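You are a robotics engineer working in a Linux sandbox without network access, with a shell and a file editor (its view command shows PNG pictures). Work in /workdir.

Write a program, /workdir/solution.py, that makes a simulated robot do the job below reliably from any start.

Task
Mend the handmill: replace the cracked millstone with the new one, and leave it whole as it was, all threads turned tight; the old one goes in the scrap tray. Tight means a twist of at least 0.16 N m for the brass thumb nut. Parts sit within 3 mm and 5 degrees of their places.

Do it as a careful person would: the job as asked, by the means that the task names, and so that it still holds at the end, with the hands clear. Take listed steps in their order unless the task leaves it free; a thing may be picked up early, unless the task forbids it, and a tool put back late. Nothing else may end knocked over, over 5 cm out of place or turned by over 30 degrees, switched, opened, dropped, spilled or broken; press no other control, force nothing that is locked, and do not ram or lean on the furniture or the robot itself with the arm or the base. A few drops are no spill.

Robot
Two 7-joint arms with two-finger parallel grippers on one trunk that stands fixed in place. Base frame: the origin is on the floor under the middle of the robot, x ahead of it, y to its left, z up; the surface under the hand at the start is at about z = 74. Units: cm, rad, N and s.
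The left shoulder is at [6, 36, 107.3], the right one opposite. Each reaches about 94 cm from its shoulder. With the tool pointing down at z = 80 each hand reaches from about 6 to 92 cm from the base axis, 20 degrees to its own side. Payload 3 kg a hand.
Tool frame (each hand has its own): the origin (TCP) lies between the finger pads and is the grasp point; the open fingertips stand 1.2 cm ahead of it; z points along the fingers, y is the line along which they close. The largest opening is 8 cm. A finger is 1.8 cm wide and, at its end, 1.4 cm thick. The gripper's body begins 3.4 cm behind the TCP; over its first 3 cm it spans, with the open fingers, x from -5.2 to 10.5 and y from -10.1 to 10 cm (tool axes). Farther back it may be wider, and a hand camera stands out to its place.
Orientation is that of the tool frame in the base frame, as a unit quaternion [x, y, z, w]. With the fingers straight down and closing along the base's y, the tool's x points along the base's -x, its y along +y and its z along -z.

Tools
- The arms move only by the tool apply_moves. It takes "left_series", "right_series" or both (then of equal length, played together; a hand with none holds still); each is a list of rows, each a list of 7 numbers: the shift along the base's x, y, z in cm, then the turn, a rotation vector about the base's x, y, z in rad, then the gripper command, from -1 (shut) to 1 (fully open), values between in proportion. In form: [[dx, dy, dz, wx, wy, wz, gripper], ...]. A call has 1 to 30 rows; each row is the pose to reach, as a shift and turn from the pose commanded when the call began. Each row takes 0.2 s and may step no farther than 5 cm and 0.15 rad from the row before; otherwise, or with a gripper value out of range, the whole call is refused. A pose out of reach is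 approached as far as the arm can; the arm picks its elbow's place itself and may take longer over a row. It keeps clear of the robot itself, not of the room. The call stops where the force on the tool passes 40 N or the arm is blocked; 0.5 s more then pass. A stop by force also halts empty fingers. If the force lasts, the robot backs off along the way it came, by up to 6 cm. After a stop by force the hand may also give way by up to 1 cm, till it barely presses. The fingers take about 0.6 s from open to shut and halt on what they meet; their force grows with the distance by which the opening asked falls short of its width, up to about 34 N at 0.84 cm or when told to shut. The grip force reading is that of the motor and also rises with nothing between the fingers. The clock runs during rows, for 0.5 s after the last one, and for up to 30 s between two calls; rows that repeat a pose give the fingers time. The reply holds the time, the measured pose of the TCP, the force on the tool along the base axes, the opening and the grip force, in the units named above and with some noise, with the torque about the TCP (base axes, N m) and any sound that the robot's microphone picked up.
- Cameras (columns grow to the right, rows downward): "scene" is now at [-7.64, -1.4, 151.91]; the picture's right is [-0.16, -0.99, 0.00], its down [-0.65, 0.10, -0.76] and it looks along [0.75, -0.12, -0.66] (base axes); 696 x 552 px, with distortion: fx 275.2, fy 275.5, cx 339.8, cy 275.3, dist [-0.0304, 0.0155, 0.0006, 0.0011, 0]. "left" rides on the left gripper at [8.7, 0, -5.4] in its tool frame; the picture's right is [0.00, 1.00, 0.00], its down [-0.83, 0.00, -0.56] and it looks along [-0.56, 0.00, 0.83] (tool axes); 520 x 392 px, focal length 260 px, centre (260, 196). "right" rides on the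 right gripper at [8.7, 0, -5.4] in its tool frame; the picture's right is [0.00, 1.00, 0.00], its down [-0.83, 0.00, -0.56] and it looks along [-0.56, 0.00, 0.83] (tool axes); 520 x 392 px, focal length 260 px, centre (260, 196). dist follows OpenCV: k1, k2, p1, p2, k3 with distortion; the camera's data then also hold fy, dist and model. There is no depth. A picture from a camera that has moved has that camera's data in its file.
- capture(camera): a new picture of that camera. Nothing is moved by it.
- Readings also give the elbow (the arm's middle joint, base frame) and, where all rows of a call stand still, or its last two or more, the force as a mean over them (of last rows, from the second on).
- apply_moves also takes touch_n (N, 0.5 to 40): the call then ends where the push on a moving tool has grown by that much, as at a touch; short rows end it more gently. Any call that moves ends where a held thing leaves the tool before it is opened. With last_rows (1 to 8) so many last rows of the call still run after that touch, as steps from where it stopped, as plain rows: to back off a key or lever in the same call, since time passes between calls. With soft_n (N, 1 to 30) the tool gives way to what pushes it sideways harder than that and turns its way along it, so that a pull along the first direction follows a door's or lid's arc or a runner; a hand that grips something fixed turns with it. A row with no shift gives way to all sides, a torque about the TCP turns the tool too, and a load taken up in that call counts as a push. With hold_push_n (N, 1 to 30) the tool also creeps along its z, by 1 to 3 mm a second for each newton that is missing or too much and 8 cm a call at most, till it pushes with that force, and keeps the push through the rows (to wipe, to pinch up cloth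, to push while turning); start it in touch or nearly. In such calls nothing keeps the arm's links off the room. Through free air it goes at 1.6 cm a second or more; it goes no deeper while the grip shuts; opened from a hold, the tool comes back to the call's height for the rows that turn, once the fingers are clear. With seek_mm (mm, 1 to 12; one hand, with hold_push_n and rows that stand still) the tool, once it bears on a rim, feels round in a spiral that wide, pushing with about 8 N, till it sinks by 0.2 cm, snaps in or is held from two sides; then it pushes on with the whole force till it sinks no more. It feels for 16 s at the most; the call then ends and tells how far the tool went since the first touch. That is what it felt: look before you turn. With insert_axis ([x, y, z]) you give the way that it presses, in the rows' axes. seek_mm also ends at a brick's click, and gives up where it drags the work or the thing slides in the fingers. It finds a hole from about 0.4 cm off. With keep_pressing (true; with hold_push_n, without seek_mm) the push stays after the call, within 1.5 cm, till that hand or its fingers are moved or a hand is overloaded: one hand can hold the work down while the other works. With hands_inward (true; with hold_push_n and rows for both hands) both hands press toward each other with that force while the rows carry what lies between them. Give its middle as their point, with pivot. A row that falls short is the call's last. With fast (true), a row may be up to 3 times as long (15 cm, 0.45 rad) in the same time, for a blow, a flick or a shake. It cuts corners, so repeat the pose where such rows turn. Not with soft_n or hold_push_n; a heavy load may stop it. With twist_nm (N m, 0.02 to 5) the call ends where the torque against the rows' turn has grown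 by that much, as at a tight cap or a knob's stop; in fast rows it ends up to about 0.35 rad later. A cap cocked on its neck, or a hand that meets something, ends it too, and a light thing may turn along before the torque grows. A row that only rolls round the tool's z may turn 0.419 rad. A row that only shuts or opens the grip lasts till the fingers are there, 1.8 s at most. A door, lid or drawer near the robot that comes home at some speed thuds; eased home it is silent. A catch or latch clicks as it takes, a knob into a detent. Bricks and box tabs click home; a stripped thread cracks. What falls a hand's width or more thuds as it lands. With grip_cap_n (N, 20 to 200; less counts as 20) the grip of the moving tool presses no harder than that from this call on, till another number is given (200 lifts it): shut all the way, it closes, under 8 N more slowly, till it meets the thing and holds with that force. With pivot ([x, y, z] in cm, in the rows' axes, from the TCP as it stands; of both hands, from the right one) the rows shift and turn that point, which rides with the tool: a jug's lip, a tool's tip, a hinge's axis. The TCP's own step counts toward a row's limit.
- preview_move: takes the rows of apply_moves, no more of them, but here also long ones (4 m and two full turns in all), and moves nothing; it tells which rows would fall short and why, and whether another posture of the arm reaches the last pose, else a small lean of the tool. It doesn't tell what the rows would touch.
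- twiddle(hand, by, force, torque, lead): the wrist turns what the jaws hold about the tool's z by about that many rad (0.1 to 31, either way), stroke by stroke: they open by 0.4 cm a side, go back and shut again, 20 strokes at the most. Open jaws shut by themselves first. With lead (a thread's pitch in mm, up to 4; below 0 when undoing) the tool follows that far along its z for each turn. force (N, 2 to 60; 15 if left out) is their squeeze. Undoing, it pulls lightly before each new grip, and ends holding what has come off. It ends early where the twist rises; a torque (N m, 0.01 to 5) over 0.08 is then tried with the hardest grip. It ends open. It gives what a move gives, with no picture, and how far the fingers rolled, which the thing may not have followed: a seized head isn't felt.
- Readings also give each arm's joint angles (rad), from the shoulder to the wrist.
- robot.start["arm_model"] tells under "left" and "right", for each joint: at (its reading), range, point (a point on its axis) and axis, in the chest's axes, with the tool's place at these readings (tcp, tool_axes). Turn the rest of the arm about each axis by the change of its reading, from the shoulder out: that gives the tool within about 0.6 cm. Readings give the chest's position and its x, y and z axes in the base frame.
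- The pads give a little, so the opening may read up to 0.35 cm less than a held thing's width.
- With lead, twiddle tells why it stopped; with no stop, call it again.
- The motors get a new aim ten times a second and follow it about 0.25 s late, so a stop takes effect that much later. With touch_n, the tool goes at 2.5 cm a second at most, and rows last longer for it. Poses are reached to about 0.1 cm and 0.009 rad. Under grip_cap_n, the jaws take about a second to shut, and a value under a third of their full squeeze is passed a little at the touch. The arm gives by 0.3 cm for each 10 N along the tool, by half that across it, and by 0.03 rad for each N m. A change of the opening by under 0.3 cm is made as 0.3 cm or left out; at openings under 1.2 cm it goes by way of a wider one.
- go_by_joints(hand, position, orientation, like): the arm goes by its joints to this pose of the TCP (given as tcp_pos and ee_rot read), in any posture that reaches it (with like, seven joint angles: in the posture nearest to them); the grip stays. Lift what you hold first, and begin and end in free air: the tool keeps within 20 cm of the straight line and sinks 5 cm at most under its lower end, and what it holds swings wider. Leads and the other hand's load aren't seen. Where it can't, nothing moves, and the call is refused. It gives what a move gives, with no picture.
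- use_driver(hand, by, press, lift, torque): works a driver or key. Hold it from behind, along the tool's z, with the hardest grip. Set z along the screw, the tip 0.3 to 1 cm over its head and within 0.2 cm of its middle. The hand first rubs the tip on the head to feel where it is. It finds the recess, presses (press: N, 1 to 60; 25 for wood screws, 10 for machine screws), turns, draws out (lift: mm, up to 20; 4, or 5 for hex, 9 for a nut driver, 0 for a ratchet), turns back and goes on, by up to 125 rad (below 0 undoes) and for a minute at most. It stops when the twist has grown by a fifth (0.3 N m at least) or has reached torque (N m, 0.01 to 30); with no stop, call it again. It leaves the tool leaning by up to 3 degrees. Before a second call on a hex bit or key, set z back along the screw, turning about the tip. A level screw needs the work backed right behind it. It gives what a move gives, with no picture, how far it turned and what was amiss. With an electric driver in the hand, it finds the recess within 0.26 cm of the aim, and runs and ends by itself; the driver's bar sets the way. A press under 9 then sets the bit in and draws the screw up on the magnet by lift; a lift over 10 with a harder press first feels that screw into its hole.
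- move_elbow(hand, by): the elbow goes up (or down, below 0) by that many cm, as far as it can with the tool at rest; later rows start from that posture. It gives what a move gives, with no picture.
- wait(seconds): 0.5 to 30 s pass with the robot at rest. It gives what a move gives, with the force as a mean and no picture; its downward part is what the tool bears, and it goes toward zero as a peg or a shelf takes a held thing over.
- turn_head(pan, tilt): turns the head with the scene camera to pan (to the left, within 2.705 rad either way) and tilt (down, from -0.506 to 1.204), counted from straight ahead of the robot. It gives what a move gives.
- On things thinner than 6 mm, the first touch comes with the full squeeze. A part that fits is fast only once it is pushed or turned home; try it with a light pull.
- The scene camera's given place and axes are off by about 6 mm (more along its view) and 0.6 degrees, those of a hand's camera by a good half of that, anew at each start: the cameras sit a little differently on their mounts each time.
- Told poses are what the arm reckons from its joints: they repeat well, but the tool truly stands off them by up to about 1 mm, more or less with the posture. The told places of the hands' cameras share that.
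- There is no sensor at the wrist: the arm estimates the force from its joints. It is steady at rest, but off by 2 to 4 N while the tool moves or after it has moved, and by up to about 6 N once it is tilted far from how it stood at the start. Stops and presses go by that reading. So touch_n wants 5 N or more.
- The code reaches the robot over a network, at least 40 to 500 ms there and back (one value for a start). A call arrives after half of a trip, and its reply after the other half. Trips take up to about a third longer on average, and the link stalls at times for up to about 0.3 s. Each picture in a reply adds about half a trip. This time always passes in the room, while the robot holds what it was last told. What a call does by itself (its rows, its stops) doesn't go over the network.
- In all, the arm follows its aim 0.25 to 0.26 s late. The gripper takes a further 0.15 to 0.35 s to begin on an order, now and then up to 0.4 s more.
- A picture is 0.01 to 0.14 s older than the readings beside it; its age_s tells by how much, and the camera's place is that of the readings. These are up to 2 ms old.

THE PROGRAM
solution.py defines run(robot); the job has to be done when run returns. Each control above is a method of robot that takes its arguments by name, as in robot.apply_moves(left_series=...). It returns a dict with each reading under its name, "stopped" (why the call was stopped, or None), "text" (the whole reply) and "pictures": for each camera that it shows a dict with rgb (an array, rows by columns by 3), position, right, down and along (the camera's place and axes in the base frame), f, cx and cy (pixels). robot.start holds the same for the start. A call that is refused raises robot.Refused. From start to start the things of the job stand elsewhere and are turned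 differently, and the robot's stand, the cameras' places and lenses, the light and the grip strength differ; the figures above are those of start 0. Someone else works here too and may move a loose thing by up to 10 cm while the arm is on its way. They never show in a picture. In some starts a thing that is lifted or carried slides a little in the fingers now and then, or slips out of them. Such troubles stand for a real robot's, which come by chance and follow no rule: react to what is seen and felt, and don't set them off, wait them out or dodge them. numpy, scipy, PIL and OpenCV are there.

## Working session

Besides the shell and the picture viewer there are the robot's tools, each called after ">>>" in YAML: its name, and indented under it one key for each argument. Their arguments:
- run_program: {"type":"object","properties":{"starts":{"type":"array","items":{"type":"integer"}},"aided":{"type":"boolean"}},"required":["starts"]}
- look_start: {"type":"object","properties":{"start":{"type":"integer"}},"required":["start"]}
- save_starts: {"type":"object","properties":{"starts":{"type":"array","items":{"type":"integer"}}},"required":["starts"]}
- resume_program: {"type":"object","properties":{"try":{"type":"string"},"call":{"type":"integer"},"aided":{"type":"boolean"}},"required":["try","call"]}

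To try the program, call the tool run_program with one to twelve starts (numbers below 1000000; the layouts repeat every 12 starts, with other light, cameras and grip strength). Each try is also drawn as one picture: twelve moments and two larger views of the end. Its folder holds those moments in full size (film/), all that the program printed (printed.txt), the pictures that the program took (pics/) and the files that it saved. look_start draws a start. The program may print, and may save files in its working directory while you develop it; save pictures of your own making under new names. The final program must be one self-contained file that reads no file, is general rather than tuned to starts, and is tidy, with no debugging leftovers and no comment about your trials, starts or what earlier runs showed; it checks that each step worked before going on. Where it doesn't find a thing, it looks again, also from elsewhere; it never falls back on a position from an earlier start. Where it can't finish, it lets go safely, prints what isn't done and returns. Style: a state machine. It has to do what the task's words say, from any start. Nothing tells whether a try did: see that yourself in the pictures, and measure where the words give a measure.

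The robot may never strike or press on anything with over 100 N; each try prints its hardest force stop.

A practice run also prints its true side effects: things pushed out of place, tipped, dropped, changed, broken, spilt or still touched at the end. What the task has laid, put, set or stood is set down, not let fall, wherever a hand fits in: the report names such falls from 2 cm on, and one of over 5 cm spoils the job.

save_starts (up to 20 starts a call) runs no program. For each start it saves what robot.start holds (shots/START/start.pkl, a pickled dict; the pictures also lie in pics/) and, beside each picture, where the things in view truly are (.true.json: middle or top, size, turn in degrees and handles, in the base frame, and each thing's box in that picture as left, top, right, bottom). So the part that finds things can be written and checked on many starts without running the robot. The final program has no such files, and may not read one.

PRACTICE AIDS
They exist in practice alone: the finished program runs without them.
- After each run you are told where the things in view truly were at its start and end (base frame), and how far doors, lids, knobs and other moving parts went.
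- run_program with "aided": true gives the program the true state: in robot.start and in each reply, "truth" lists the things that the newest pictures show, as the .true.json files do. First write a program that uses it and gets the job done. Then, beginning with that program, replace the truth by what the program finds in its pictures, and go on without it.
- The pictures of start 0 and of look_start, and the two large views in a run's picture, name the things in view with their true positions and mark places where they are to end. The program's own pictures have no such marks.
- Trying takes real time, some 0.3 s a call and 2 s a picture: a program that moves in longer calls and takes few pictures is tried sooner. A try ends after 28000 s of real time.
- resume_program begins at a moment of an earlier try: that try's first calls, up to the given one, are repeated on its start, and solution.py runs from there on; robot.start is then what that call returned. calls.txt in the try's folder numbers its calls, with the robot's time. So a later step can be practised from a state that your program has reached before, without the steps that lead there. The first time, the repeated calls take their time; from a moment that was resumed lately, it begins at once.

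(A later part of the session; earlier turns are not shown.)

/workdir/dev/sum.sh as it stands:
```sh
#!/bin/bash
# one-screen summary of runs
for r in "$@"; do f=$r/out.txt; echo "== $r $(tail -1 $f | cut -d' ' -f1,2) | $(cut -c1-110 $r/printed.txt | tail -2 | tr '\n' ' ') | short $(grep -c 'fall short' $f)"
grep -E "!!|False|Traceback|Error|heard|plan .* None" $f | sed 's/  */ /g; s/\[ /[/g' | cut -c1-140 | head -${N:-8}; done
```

```bash
cd /workdir && ls runs | tail -12 && wc -l src/* && N=6 dev/sum.sh runs/018_start* | cut -c1-200 | head -80
```

```text
017_start213
017_start214
017_start215
018_start12
018_start13
018_start14
018_start15
018_start16
018_start17
018_start19
018_start21
018_start22
  253 src/a_geometry.py
   38 src/b_models.py
  241 src/c_vision.py
  225 src/d_bench.py
  157 src/e_arm.py
  182 src/f_plan.py
  443 src/g_job.py
 1539 total
== runs/018_start12 333 684 | The mill is whole and tight with the new stone in it; the cracked one is in the scrap tray.  | short 0
140 280 !! Trouble('a part slipped from the fingers')
213 424 heard: thud
213 424 !! Trouble('a part slipped from the fingers')
== runs/018_start13 305 546 | Not finished, because no hand can get at the thumb nut: the thumb nut isn't in the mill; the nut hasn't been t  | short 0
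167 304 heard: thud
167 304 !! Trouble('a part slipped from the fingers')
285 502 !! Trouble('a part slipped from the fingers')
305 546 plan thumb nut TABLE None
== runs/018_start14 454 1036 | The mill is whole and tight with the new stone in it; the cracked one is in the scrap tray.  | short 0
74 160 !! Trouble('a part slipped from the fingers')
95 221 confirm thumb nut False UNKNOWN sup 0.00 ag 0.00 [73.35 2.36 87.52] yaw 162.7 tilt 154.5 | err(0) [-0.15 0.06 -0.08] yaw -0.0 tt 154
95 221 !! Trouble('the thumb nut is no longer where it was')
126 305 heard: thud
126 305 !! Trouble('a part slipped from the fingers')
164 405 !! Trouble('a part slipped from the fingers')
== runs/018_start15 346 665 | The mill is whole and tight with the new stone in it; the cracked one is in the scrap tray.  | short 0
98 187 heard: thud
98 187 !! Trouble('a part slipped from the fingers')
242 454 !! Trouble('a part slipped from the fingers')
== runs/018_start16 344 1023 | The mill is whole and tight with the new stone in it; the cracked one is in the scrap tray.  | short 0
219 479 !! Trouble('a part slipped from the fingers')
313 840 !! Trouble("the nut doesn't get tight")
== runs/018_start17 355 682 | The mill is whole and tight with the new stone in it; the cracked one is in the scrap tray.  | short 0
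93 182 !! Trouble('a part slipped from the fingers')
190 364 heard: thud
190 364 !! Trouble('a part slipped from the fingers')
== runs/018_start19 377 825 | The mill is whole and tight with the new stone in it; the cracked one is in the scrap tray.  | short 0
210 450 confirm hopper False UNKNOWN sup 0.07 ag 0.25 [77.98 53.97 77.02] yaw 90.4 tilt 0.0 | err(0) [2.78 4.47 0.02] yaw -0.6 tt 0
258 549 !! Trouble('a part slipped from the fingers')
290 614 !! Trouble('a part slipped from the fingers')
== runs/018_start21 288 585 | The mill is whole and tight with the new stone in it; the cracked one is in the scrap tray.  | short 0
== runs/018_start22 483 936 | Not finished, because moving the hopper again and again doesn't help: the new stone isn't in the mill; the cra  | short 0
73 141 heard: thud
73 141 !! Trouble('a part slipped from the fingers')
85 166 plan thumb nut TABLE None
107 211 plan thumb nut TABLE None
130 258 plan thumb nut TABLE None
162 328 confirm thumb nut False UNKNOWN sup 0.34 ag 0.90 [74.53 7.46 77.18] yaw 69.9 tilt 91.7 | err(0) [0.03 -0.04 -0.02] yaw 0.0 tt 90
```

```bash
cd /workdir && cat src/g_job.py
```

```text
# ---------------------------------------------------------------- the job

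State = Enum("State", "SURVEY CALIBRATE DECIDE FIND APPROACH GRIP UNSCREW LIFT CARRY SET_DOWN FIT "
                      "SCREW TIGHTEN RELEASE INSPECT RECOVER DONE GIVE_UP")


class Mending:
    """The state machine. Each state is the method of its name, and returns the next state."""

    def __init__(self, robot):
        readings = dict(robot.start)
        self.robot, self.bench = robot, Bench()
        self.arms = [Arm(robot, readings, name) for name in ("left", "right")]
        self.plan, self.tight, self.problem = None, False, ""

    def run(self):
        state, troubles = State.SURVEY, 0
        for _ in range(400):
            try:
                state = getattr(self, state.name.lower())()
            except (Trouble, self.robot.Refused) as trouble:
                self.problem, troubles = str(trouble), troubles + 1
                state = State.RECOVER if troubles < 25 else State.GIVE_UP
            if state in (State.DONE, State.GIVE_UP):
                break
        self.finish(state is State.DONE)

    # -------- what several states share

    @property
    def load(self):
        return next(iter(self.bench.at(Place.HAND)), None)

    def make_way(self, working=None):
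        for arm in self.arms:
            if arm is not working and apart(arm.pose, arm.home) > 1:
                self.travel(arm, arm.home)
                arm.straighten()

    def travel(self, arm, T):
        """Go over whatever is in the way to a pose, and gently down to it; the other arm makes way first."""
        if T is not arm.home:
            self.make_way(arm)
        way = route(self.bench, arm, T, self.plan if self.load else None)
        arm.go(*way, step=2.5 if self.load else 4.0)
        if apart(way[-1], T) > 0.1:
            arm.creep(T)

    def look_round(self, arm, target, distance):
        views = []
        for T in arm.viewpoints(target, distance, self.bench.z + 21):
            self.travel(arm, T)
            if arm.opening < 8:
                arm.open(8.0)
            views.append(arm.look())
        return views

    def nearest_arm(self, point):
        return min(self.arms, key=lambda arm: norm(point - arm.shoulder))

    def lies_as_planned(self, view, blurs):
        part, before = self.plan.part, self.plan.part.pose
        there = self.bench.confirm(part, view, blurs)
        shift, turn = difference(before, part.pose)
        return there and norm(shift) < 1.5 and norm(turn) < 0.25

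    def holds(self):
        return abs(self.plan.arm.width - self.plan.width) < 0.45

    def check_width(self):
        if not self.holds():
            raise Trouble(f"the {self.plan.part.name} isn't between the fingers")

    def check_load(self):
        """Feel that the part is still held, and see how it lies in the fingers."""
        self.check_width()
        arm, part = self.plan.arm, self.plan.part
        view, others = arm.look(), self.bench.solids(part)

        def seen(sink, swing, spread, blurs=NEAR):
            guess = view.tool @ pose((0, 0, sink), (0, swing, 0)) @ inverse(self.plan.grasp)
            return refine([view], part.shape, guess, others, spread, blurs, view.tool)
        match = likeliest([seen(0, 0, IN_FINGERS, NEAR[3:]), seen(0.3, 0, IN_FINGERS)])
        if match.support < 0.45:
            slides = itertools.product((-0.3, 0.1, 0.6, 1.1, 1.6), (-0.25, 0, 0.25), (IN_FINGERS, ASKEW))
            match = likeliest([match, *itertools.starmap(seen, slides)])
        if match.support < 0.25:
            raise Trouble(f"the {part.name} can't be made out in the fingers")
        part.pose, self.plan = match.pose, self.plan._replace(grasp=inverse(match.pose) @ view.tool)
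        return view

    def held_pose(self):
        return self.plan.arm.pose @ inverse(self.plan.grasp)

    def redirect(self, *aims):
        """Choose a new goal for the part that is held."""
        arm, part, grasp, width = self.plan[:4]
        part.pose = self.held_pose()
        for aim in aims:
            plan = best_plan(self.bench, part, aim, [(0, arm, grasp, width, width + 0.9)])
            if plan:
                self.plan = plan
                return State.CARRY
        self.problem = f"there is nowhere to put the {part.name}"
        return State.GIVE_UP

    def jobs(self):
        """The moves (part, place) that would bring the work on, the most pressing first."""
        bench = self.bench
        built = list(itertools.takewhile(self.sits_right, bench.stack))
        blocking = [part for part in bench.at(Place.MILL) if part not in built]
        astray = bench.at(Place.ASTRAY) + [part for part in bench.at(Place.TRAY) if part is not bench.old]
        if bench.nut_in_hopper():
            yield from ((bench.nut, Place.TABLE), (bench.hopper, Place.ASTRAY))
        if astray:
            for part in sorted(astray, key=lambda part: -part.middle[2]):
                yield from [(part, Place.TRAY)] * (part is bench.old) + [(part, Place.TABLE)]
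            neighbours = [(norm((other.middle - part.middle)[:2]), other) for part in astray
                          for other in bench.at(Place.TABLE, Place.TRAY) + bench.at(Place.MILL)[-1:]]
            yield from ((other, Place.TABLE) for distance, other in cheapest_first(neighbours) if 0 < distance < 15)
        elif blocking and blocking[-1] is not bench.old:
            yield blocking[-1], Place.TABLE
        elif bench.old.place is not Place.TRAY:
            yield from ((bench.old, Place.TRAY), (bench.old, Place.TABLE))
        else:
            yield from [(bench.old, Place.TRAY)] * bench.old.fallen
            yield from itertools.product(bench.stack[len(built):][:1], (Place.MILL, Place.TABLE))

    def sits_right(self, part):
        off = wrap(yaw_of(part.pose) - part.first_yaw, part.period) if part.period else 0
        return part.place is Place.MILL and abs(off) < np.radians(4.5) and not part.fallen

    # -------- the states

    def survey(self):
        """Find the table, the mill, the tray and the new stone from above."""
        bench, views = self.bench, []
        for inward, ahead in ((0, 0), (12, 4), (-12, 8)):
            for arm in self.arms:
                arm.go(arm.home)
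            for arm in self.arms:
                if inward:
                    arm.go(moved(arm.home, (ahead, -arm.side * inward, 0)))
                views.append(arm.look())
            if bench.map_table(views):
                for thing in (bench.mill, bench.tray, bench.new):
                    if thing is bench.new:
                        bench.note_stack(views)
                        bench.map_clutter(views)
                    T, sure = bench.locate(thing, views)
                    if not sure:
                        self.problem = f"the {thing.name} wasn't found"
                        break
                    bench.put(thing, standing(T, bench.z), [])
                else:
                    return State.CALIBRATE
        return State.GIVE_UP

    def calibrate(self):
        """Each hand looks at the mill from three sides, which tells its place and the camera's."""
        bench = self.bench
        for arm in sorted(self.arms, key=lambda arm: -norm(bench.mill.middle - arm.shoulder)):
            views = self.look_round(arm, bench.hopper.middle, 17)
            change, support = bench.fit_mill(views, (8, 6, 4, *FINE), calibrate=True)
            if support < 0.4:
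                raise Trouble("the mill doesn't look as it should")
            arm.mount = arm.mount @ change
            for view in views:
                view.camera = view.told @ arm.mount
            bench.note_stack(views)
        bench.z = bench.mill.pose[2, 3]
        return State.DECIDE

    def decide(self):
        """Choose the next part to move, and the hand, grasp and goal for it."""
        if any(thing.place is Place.UNKNOWN for thing in self.bench.things):
            return State.FIND
        jobs = list(self.jobs())
        if not jobs and self.tight:
            return State.INSPECT
        self.make_way()
        for part, aim in jobs or [(self.bench.nut, Place.MILL)]:
            if part.moves > 14:
                self.problem = f"moving the {part.name} again and again doesn't help"
                continue
            picks = [(cost, arm, *rest) for cost, *rest in grasps(self.bench, part) for arm in self.arms]
            self.plan = best_plan(self.bench, part, aim, picks)
            if self.plan:
                part.moves += 1
                return State.APPROACH
            self.problem = f"no hand can get at the {part.name}"
        return State.GIVE_UP

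    def find(self):
        """Look for a missing thing from several sides: where it last was, then all over the table."""
        bench = self.bench
        thing = next(thing for thing in bench.things if thing.place is Place.UNKNOWN)
        middle = bench.mill.pose[:3, 3]
        targets = [np.r_[thing.middle[:2], bench.z + 3]] + [middle + (0, y, 3) for y in (-22, 22, 0, -48, 48)]
        for _ in range(10):
            if not targets:
                break
            target = targets.pop(0)
            views = self.look_round(self.nearest_arm(target), target, 27)
            bench.check_bystanders(views[-1])
            T, sure = bench.locate(thing, views, any_way=thing is not bench.tray)
            if T is not None and norm((apply(T, thing.shape.middle) - target)[:2]) > 10:
                thing.pose = T
                targets.insert(0 if sure else len(targets), thing.middle)
            elif sure:
                bench.put(thing, T, views)
                return State.DECIDE
        self.problem = f"the {thing.name} can't be found"
        return State.GIVE_UP

    def approach(self):
        """Bring the open hand over the part, and see that it is still there."""
        arm, part, grasp = self.plan[:3]
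        self.travel(arm, hover(self.bench, part.pose @ grasp))
        arm.open(self.plan.opening)
        view = arm.look()
        there = self.lies_as_planned(view, (8, 5, *FINE))
        return State.GRIP if self.bench.check_bystanders(view, part) and there else State.DECIDE

    def grip(self):
        """Go down round the part, look once more, and shut the fingers."""
        arm, part, grasp = self.plan[:3]
        arm.creep(at_height(part.pose @ grasp, arm.pose[2, 3]))
        if not arm.feel(part.pose @ grasp) and apart(arm.pose, part.pose @ grasp) > 0.4:
            raise Trouble(f"the hand met something on its way to the {part.name}")
        if not self.lies_as_planned(arm.look(), FINE):
            raise Trouble(f"the {part.name} is no longer where it was")
        arm.settle(part.pose @ grasp)
        arm.open(0.0)
        self.check_width()
        if part is self.bench.nut and part.place is Place.MILL:
            return State.TIGHTEN if self.plan.aim is Place.MILL else State.UNSCREW
        return State.LIFT

    def unscrew(self):
        """Turn the nut stroke by stroke, till it comes away with a light pull."""
        arm, self.tight = self.plan.arm, False
        position = arm.pose[:3, 3]
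        for _ in range(11):
            position[2] += arm.wind(1, PITCH)
            risen = (self.held_pose() - self.bench.seat_of(self.bench.nut))[2, 3]
            if risen > THREAD - 0.25 and arm.feel(raised(arm.pose, 0.6), 6, 0.125):
                return State.LIFT
            self.grip_again(position, -1)
        raise Trouble("the nut doesn't come off")

    def grip_again(self, position, way):
        arm = self.plan.arm
        arm.open(self.plan.width + 1.1)
        arm.wind(way)
        arm.settle(tool_pose(position, arm.coordinates(arm.pose)[6]))
        arm.open(0.0)
        self.check_width()

    def lift(self):
        """Draw the part straight up, off the spindle if it is on it. One that slides isn't taken to the mill."""
        bench, (arm, part, grasp) = self.bench, self.plan[:3]
        origin = part.pose
        on_spindle = norm((origin - bench.mill.pose)[:2, 3]) < 3
        rise = over_spindle(bench, part, self.held_pose()) if on_spindle else 2.5
        if not arm.feel(raised(arm.pose, rise), 8 if part is bench.nut else 20):
            if part is bench.nut and on_spindle:
                return State.UNSCREW
            raise Trouble(f"the {part.name} sticks")
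        if part is bench.hopper and bench.nut_in_hopper():
            bench.nut.place, bench.nut.pose = Place.UNKNOWN, self.plan.goal
        part.place = Place.HAND
        self.check_load()
        if self.plan.aim is Place.MILL and apart(grasp, self.plan.grasp) > 0.6:
            self.plan = self.plan._replace(aim=Place.TABLE, goal=origin)
            return State.SET_DOWN
        return State.CARRY

    def carry(self):
        """Bring the part over its goal."""
        arm, part, grasp, _, _, aim, goal = self.plan
        rise = over_spindle(self.bench, part, goal) if aim is Place.MILL else 3.5
        T = raised(goal @ grasp, rise)
        if aim is Place.ASTRAY:  # what is to be poured out is tilted only when it is low over the table
            self.travel(arm, moved(arm.pose, difference(arm.pose, raised(T, 1))[0]))
        self.travel(arm, T)
        self.check_width()
        return State.FIT if aim is Place.MILL else State.SET_DOWN

    def set_down(self):
        """See that the place is as it was, and lower the part till it stands."""
        bench, view = self.bench, self.check_load()
        arm, part, grasp, _, _, aim, goal = self.plan
        bench.check_bystanders(view)
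        if aim is Place.TRAY:
            if not (bench.confirm(bench.tray, view, (6, *FINE)) or bench.spot_again(bench.tray, view)):
                return self.redirect(Place.TABLE)
            if apart(goal, bench.tray.pose) > 1.2:
                return self.redirect(Place.TRAY, Place.TABLE)
        elif gap([(part.shape, goal)], bench.solids(part)) < 1.0:
            return self.redirect(Place.TABLE)
        arm.creep(raised(goal @ grasp, 0.8))
        arm.feel(raised(goal @ grasp, -0.7), 8 if part.shape is STONE else 6, 0.2)
        if abs((self.held_pose() - goal)[2, 3]) > 0.5:
            raise Trouble(f"the {part.name} didn't come to stand")
        return State.RELEASE

    def align(self, height, offset):
        """Hold the part square over its seat, with its foot at a height over the table."""
        bench, (arm, part) = self.bench, self.plan[:2]
        for _ in range(4):
            bench.fit_mill([self.check_load()], FINE)
            goal = spun_towards(bench.seat_of(part), part.pose, part.period)
            self.plan = self.plan._replace(goal=goal)
            T = moved(goal @ self.plan.grasp, (*offset, height - part.seat))
            if part is bench.nut:
                if not squarely(self.plan.grasp):
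                    raise Trouble("the nut lies askew in the fingers")
                T = tool_pose(T[:3, 3], arm.coordinates(arm.pose)[6])
            near = apart(arm.pose, T) < 0.3
            arm.settle(at_height(T, arm.pose[2, 3]))
            arm.settle(T)
            if near:
                break

    def fit(self):
        """Lower the part over the spindle; where it catches, back off and try a little aside."""
        bench, (arm, part) = self.bench, self.plan[:2]
        if part is bench.nut:
            arm.wind(1)
        for attempt in range(7):
            self.align(part.mouth + 0.7, 0.08 * attempt ** 0.5 * np.array([np.cos(2.4 * attempt), np.sin(2.4 * attempt)]))
            above = arm.pose
            if part is bench.nut:
                if self.start_thread():
                    return State.SCREW
            else:
                arm.feel(raised(above, part.seat - part.mouth - 1.2), 8, 0.3)
                if (self.held_pose() - self.plan.goal)[2, 3] < 0.3:
                    return State.RELEASE
            arm.creep(at_height(arm.pose, above[2, 3]), 25)
            if part is bench.nut:
                arm.wind(1)
        raise Trouble(f"the {part.name} doesn't go on")

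    def start_thread(self):
        """Set the nut on the spindle, give it one stroke, and try with a light pull whether it holds."""
        arm = self.plan.arm
        if arm.feel(raised(arm.pose, -1.6), 6, 0.1):
            return False
        arm.send([(-0.08 * UP, (0, 0, 0))])
        arm.wind(-1, PITCH)
        self.plan.part.pose = self.held_pose()
        return not arm.feel(raised(arm.pose, 0.7), 6, 0.125)

    def screw(self):
        """Run the nut down its thread, short of the last turn."""
        bench, (arm, nut) = self.bench, self.plan[:2]
        seat = bench.seat_of(nut)
        nut.place = Place.ASTRAY
        left = THREAD - PITCH * arm.ROLL / np.pi
        while True:
            self.grip_again(apply(seat, nut.pinches[0].point) + left * UP, 1)
            if left < 1.5 * PITCH:
                return State.TIGHTEN
            left += arm.wind(-1, PITCH)

    def tighten(self):
        """Turn the nut till the twist is well over what counts as tight."""
        arm = self.plan.arm
        for _ in range(3):
            reply = arm.call("twiddle", hand=arm.name, by=12, force=25, torque=0.3, lead=10 * PITCH)
            arm.opening = self.plan.opening
            if "rose to the torque" in reply["text"]:
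                self.tight = True
                return State.RELEASE
        raise Trouble("the nut doesn't get tight")

    def release(self):
        """Let go, draw back, and see that the part stays as it was put."""
        bench, (arm, part) = self.bench, self.plan[:2]
        T = self.plan.goal if self.plan.aim is Place.MILL else self.held_pose()
        arm.open(self.plan.opening)
        bench.put(part, standing(T, self.plan.goal[2, 3]), [])
        arm.creep(hover(bench, arm.pose), 15)
        if bench.confirm(part, arm.look(), (5, *FINE)) and tilt_of(self.plan.goal) < 0.8:
            part.fallen, part.setbacks = False, []
        return State.DECIDE

    def inspect(self):
        """Look the finished mill and the tray over."""
        bench = self.bench
        for things, distance in (([bench.tray, bench.old], 27), (bench.stack[1:], 19)):
            target = np.mean([thing.middle for thing in things], 0)
            arm = self.nearest_arm(target)
            self.travel(arm, next(arm.viewpoints(target, distance, bench.z + 21)))
            view = arm.look()
            for thing in things:
                bench.confirm(thing, view)
        return State.DECIDE if list(self.jobs()) or bench.tray.place is Place.UNKNOWN else State.DONE

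    def recover(self):
        """Put down what is still held; else free the hand, and have the part looked for."""
        if self.plan is None:
            return State.DECIDE if self.bench.nut.views else State.SURVEY
        arm, part = self.plan[:2]
        if self.load and not self.holds():
            part.pose, part.fallen = self.held_pose(), True
        else:
            part.setbacks.append(arm.pose)
            if self.load:
                arm.feel(raised(arm.pose, 1.5), 25)
                return self.redirect(Place.TABLE)
        part.place = Place.UNKNOWN
        arm.open(max(self.plan.opening, arm.width))
        arm.feel(raised(arm.pose, max(self.bench.z + 21 - arm.pose[2, 3], 0)), 20)
        return State.DECIDE

    def finish(self, done):
        """Let go of anything still held, take the hands away, and say how it went."""
        bench = self.bench
        for arm in self.arms:
            try:
                if self.load and arm is self.plan.arm:
                    arm.feel(raised(arm.pose, bench.z - arm.pose[2, 3]))
                    self.load.place = Place.UNKNOWN
                if arm.opening == 0:
                    arm.open(min(arm.width + 1.5, 8.0))
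                arm.feel(raised(arm.pose, max(bench.z + 23 - arm.pose[2, 3], 0)), 20)
                arm.go(arm.home)
            except (Trouble, self.robot.Refused) as trouble:
                print(f"The {arm.name} hand couldn't draw back: {trouble}.")
        if done:
            print("The mill is whole and tight with the new stone in it; the cracked one is in the scrap tray.")
            return
        missing = [f"the {part.name} isn't in the mill" for part in bench.stack if part.place is not Place.MILL]
        missing += ["the cracked stone isn't in the tray"] * (bench.old.place is not Place.TRAY)
        missing += ["the nut hasn't been tightened"] * (not self.tight)
        print(f"Not finished, because {self.problem}: {'; '.join(missing) or 'the last check is missing'}.")


def run(robot):
    Mending(robot).run()
```

```bash
cd /workdir && cat src/f_plan.py
```

```text
# ---------------------------------------------------------------- planning

Plan = namedtuple("Plan", "arm part grasp width opening aim goal")


def cheapest_first(options):
    """Those options that are possible at all, by the cost with which each begins."""
    return sorted((option for option in options if np.isfinite(option[0])), key=lambda option: option[0])


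def grasps(bench, part):
    """The tool's poses in a part's frame, each with its cost, the width held and the opening."""
    asides = (0, -0.55, 0.55) if part.place is Place.ASTRAY else (0,)
    for pinch, aside, back, play in itertools.product(part.pinches, asides, (0, 0.55, 1.05), (2.4, 0.9)):
        cost = pinch.cost + 2 * abs(aside) + 2.5 * back + 0.6 * (play < 1)
        for yaw, lean in itertools.product(pinch.yaws, around(20)):
            grasp = tool_pose(pinch.point, yaw, lean) @ pose((aside, 0, -back))
            yield cost, grasp, pinch.width, min(pinch.width + play, 8.0)
    if part is bench.nut:
        yield from trough_grasps(bench.mill, part)


def trough_grasps(mill, nut):
    """For a nut in the mill's trough: grasps with both fingers down in it, closing along it."""
    wheel = apply(nut.pose, (0, 0, 1.1))
    out = (wheel - mill.middle) * (1, 1, 0)
    if abs(norm(out) - TROUGH) < 2:
        for turn, lean, back, aside in itertools.product(around(2), (-0.25, 0, 0.25), (0.6, 0.95), (-0.15, 0, 0.15)):
            point = wheel + (TROUGH + aside) * unit(out) - out
            grasp = inverse(nut.pose) @ tool_pose(point, np.arctan2(out[1], out[0]) + turn, lean) @ level(z=-back)
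            width = round(np.ptp(apply(inverse(grasp), NUT.skin)[:, 1]), 1)
            yield 4 + back, grasp, width, width + 0.8


def hover(bench, T):
    """The pose over T from which the hand looks before it goes down."""
    return raised(T, max(6.0, bench.z + 12 - T[2, 3]))


def over_spindle(bench, part, P):
    """How far a part at P has to rise to pass over the spindle."""
    return max(bench.mill.pose[2, 3] + SPINDLE_TOP + 2.2 - apply(P, part.shape.skin)[:, 2].min(), 0)


def route(bench, arm, T, held):
    """Poses on the way to T, straight or bowed, each raised till it is clear.

    held is the plan of a carried part. That goes low, but over the tops of all loose things
    nearby, since those may have been moved.
    """
    obstacles = bench.solids(held and held.part) + bench.ground
    if held:
        obstacles += [(bench.table, level(z=bench.z + 1.3))]
        obstacles += [(Shape(UNKNOWN, drum(thing.shape.radius + 9, -8, thing.top + 0.8 - bench.z)),
                       level(*thing.middle[:2], bench.z)) for thing in bench.loose()]

    def is_clear(P):
        carried = [(held.part.shape, P @ inverse(held.grasp))] if held else []
        return gap(carried, obstacles) > 1.9 and gap(arm.body(P, round(arm.width)), obstacles) > 1.2

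    def climb(poses):
        height = poses[0][2, 3]
        for P in poses:
            height = height if held else max(height, P[2, 3])
            while not is_clear(at_height(P, height)):
                height += 1
            yield height

    def bowed(by):
        line = arm.line(arm.pose, T, 2.0 if held else 3.0)
        line = [moved(P, (-by * np.sin(a), 0, 0)) for P, a in zip(line, np.linspace(0, np.pi, len(line)))]
        heights = np.minimum([*climb(line)], [*climb(line[::-1])][::-1])
        return list(map(at_height, line, ndimage.maximum_filter(heights, 5 if held else 1)))
    way = min(bowed(0), bowed(4), key=lambda poses: max(P[2, 3] for P in poses))
    if any(P[2, 3] > bench.z + 45 for P in way):
        raise Trouble("there is no clear way for the hand")
    return way if apart(arm.pose, way[0]) > 0.1 else way[1:]


def crowding(bench, arm, part, P, grasp, opening):
    """How tight it is for the open hand on its way down to a part at P; infinite if it doesn't fit."""
    least, leeway = 3.0, 0.5 if part.place is Place.HAND else 0
    for height in (0, 0.8, 1.6, 2.4, 3.2, 4.2, 5.4, 7, 10):
        body = arm.body(raised(P @ grasp, height), opening)
        if gap(body, bench.ground) + leeway < 0.03 or gap(body, [(part.shape, P)]) + leeway < 0.15:
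            return np.inf
        least = min(least, gap(body, bench.solids(part)))
        if least < 0.08:
            return np.inf
    return max(1.5 - least, 0) + 5 * max(0.5 - least, 0)


def effort(bench, arm, part, P, grasp, high):
    """The strain of holding a part at P, and over it; more for a way that has gone wrong before."""
    T, rise = P @ grasp, over_spindle(bench, part, P) if high else 6.0
    setbacks = sum(np.allclose(T[:3, :3], S[:3, :3], atol=0.25) for S in part.setbacks)
    return max(arm.strain(T), arm.strain(raised(T, rise))) + 1.5 * setbacks


def squarely(grasp):
    """Whether a grasp holds the nut so that the wrist can turn it on its thread."""
    return np.pi - tilt_of(grasp) < 0.06 and norm(grasp[:2, 3]) < 0.25


def free_spots(bench, arm, part):
    """Upright poses on the table with their costs: near, roomy, far from its edges and well in reach."""
    shape, grip = part.shape, pose(part.pinches[0].point, (0, np.pi, 0))
    points = bench.points(bench.top & (bench.cells % 2 == 0).all(-1))
    edge = -bench.table.pieces[0].sideways(points)
    spots = []
    for yaw in yaw_of(part.pose) + around(4):
        T = level(yaw=yaw) @ pose(-shape.middle * (1, 1, 0))
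        outline = apply(T, shape.skin[::12] * (1, 1, 0)) + 0.3 * UP
        spread = (points[:, None] + outline).reshape(-1, 3)
        room = np.min([other.distance(apply(inverse(P), spread), 8.0).reshape(len(points), -1).min(1)
                       for other, P in bench.solids(part)], 0)
        spare = np.array([arm.spare_reach(pose(p) @ T @ grip) for p in points])
        cost = (0.06 * norm(points - bench.mill.pose[:3, 3]) + 0.02 * norm(points - part.middle)
                + 0.04 * (8 - room) ** 2 + 0.02 * np.maximum(20 - edge, 0) ** 2 + 0.05 * np.maximum(7 - spare, 0) ** 2)
        cost[(room < 1.5) | (edge < shape.radius + 3)] = np.inf
        for _ in range(6):
            best = cost.argmin()
            spots.append((cost[best], pose(points[best]) @ T))
            cost[norm(points - points[best]) < 7] = np.inf
    return spots


def pouring(bench, spots):
    """The hopper laid over so that the nut slides out of it: far over, and not towards the robot, if that can be."""
    for (cost, goal), tilt in itertools.product(spots, (2.1, 1.8, 1.2)):
        side = unit((apply(goal @ inverse(bench.hopper.pose), bench.nut.middle) - goal[:3, 3]) * (1, 1, 0))
        if tilt > tilt_of(bench.hopper.pose) + 0.4:
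            yield cost + 3 * max(-side[0], 0) + 3 * (2.1 - tilt), lying(goal, HOPPER, tilt * np.cross(UP, side))


def goals(bench, arm, part, aim):
    """The poses in which a part may be put at a kind of place, with their costs."""
    if aim is Place.TABLE:
        return free_spots(bench, arm, part)
    if aim is Place.ASTRAY:
        return list(pouring(bench, free_spots(bench, arm, part)))
    if aim is Place.TRAY:
        return [(0, bench.tray.pose @ level(z=0.4, yaw=yaw)) for yaw in around(16)]
    ways = {bench.new: 4, bench.nut: 16}.get(part, 1)
    return [(0, bench.seat_of(part) @ level(yaw=yaw)) for yaw in around(ways)]


def tipped(goal, part, grasp):
    """Where the hand can't lean so far that a part stands at its goal: poses short of that, with their costs."""
    ahead = (goal @ grasp)[:3, 2]
    for limit in (1.25, 0.95, 0.7, 0.48):
        short = np.pi - tilt_of(goal @ grasp) - limit
        if short > 0:
            yield 3 + 10 * short, lying(goal, part.shape, short * unit(np.cross(UP, ahead)))


def best_plan(bench, part, aim, picks):
    """The cheapest way to a goal from picks, which are (cost, arm, grasp, width, opening), or None."""
    held, high = part.place is Place.HAND, Place.MILL in (aim, part.place)
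    ends = {arm: goals(bench, arm, part, aim) for arm in {pick[1] for pick in picks}}
    picks = [(cost + (0 if held else effort(bench, arm, part, part.pose, grasp, high)), arm, grasp, *rest)
             for cost, arm, grasp, *rest in picks if squarely(grasp) or not (part is bench.nut and high)]
    best, least = None, np.inf
    for cost, arm, grasp, width, opening in cheapest_first(picks):
        if not held and any(cost + extra < least for extra, _ in ends[arm]):
            cost += crowding(bench, arm, part, part.pose, grasp, opening)
        options = [(cost + extra, goal) for extra, goal in ends[arm] if cost + extra < least]
        if aim is Place.TABLE and tilt_of(part.pose) > 0.5:
            options += [(total + more, P) for total, goal in options for more, P in tipped(goal, part, grasp)]
        roll = arm.roll(part.pose @ grasp)
        options = [(total + effort(bench, arm, part, goal, grasp, high) + 0.15 * abs(arm.roll(goal @ grasp) - roll),
                    goal) for total, goal in options if total < least]
        for total, goal in cheapest_first(options):
            total += crowding(bench, arm, part, goal, grasp, opening) if total < least else 0
            if total < least:
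                if arm.can_pass(part.pose @ grasp, goal @ grasp):
                    best, least = Plan(arm, part, grasp, width, opening, aim, goal), total - 0.4
                elif not arm.can_pass(part.pose @ grasp):
                    break
    return best
```

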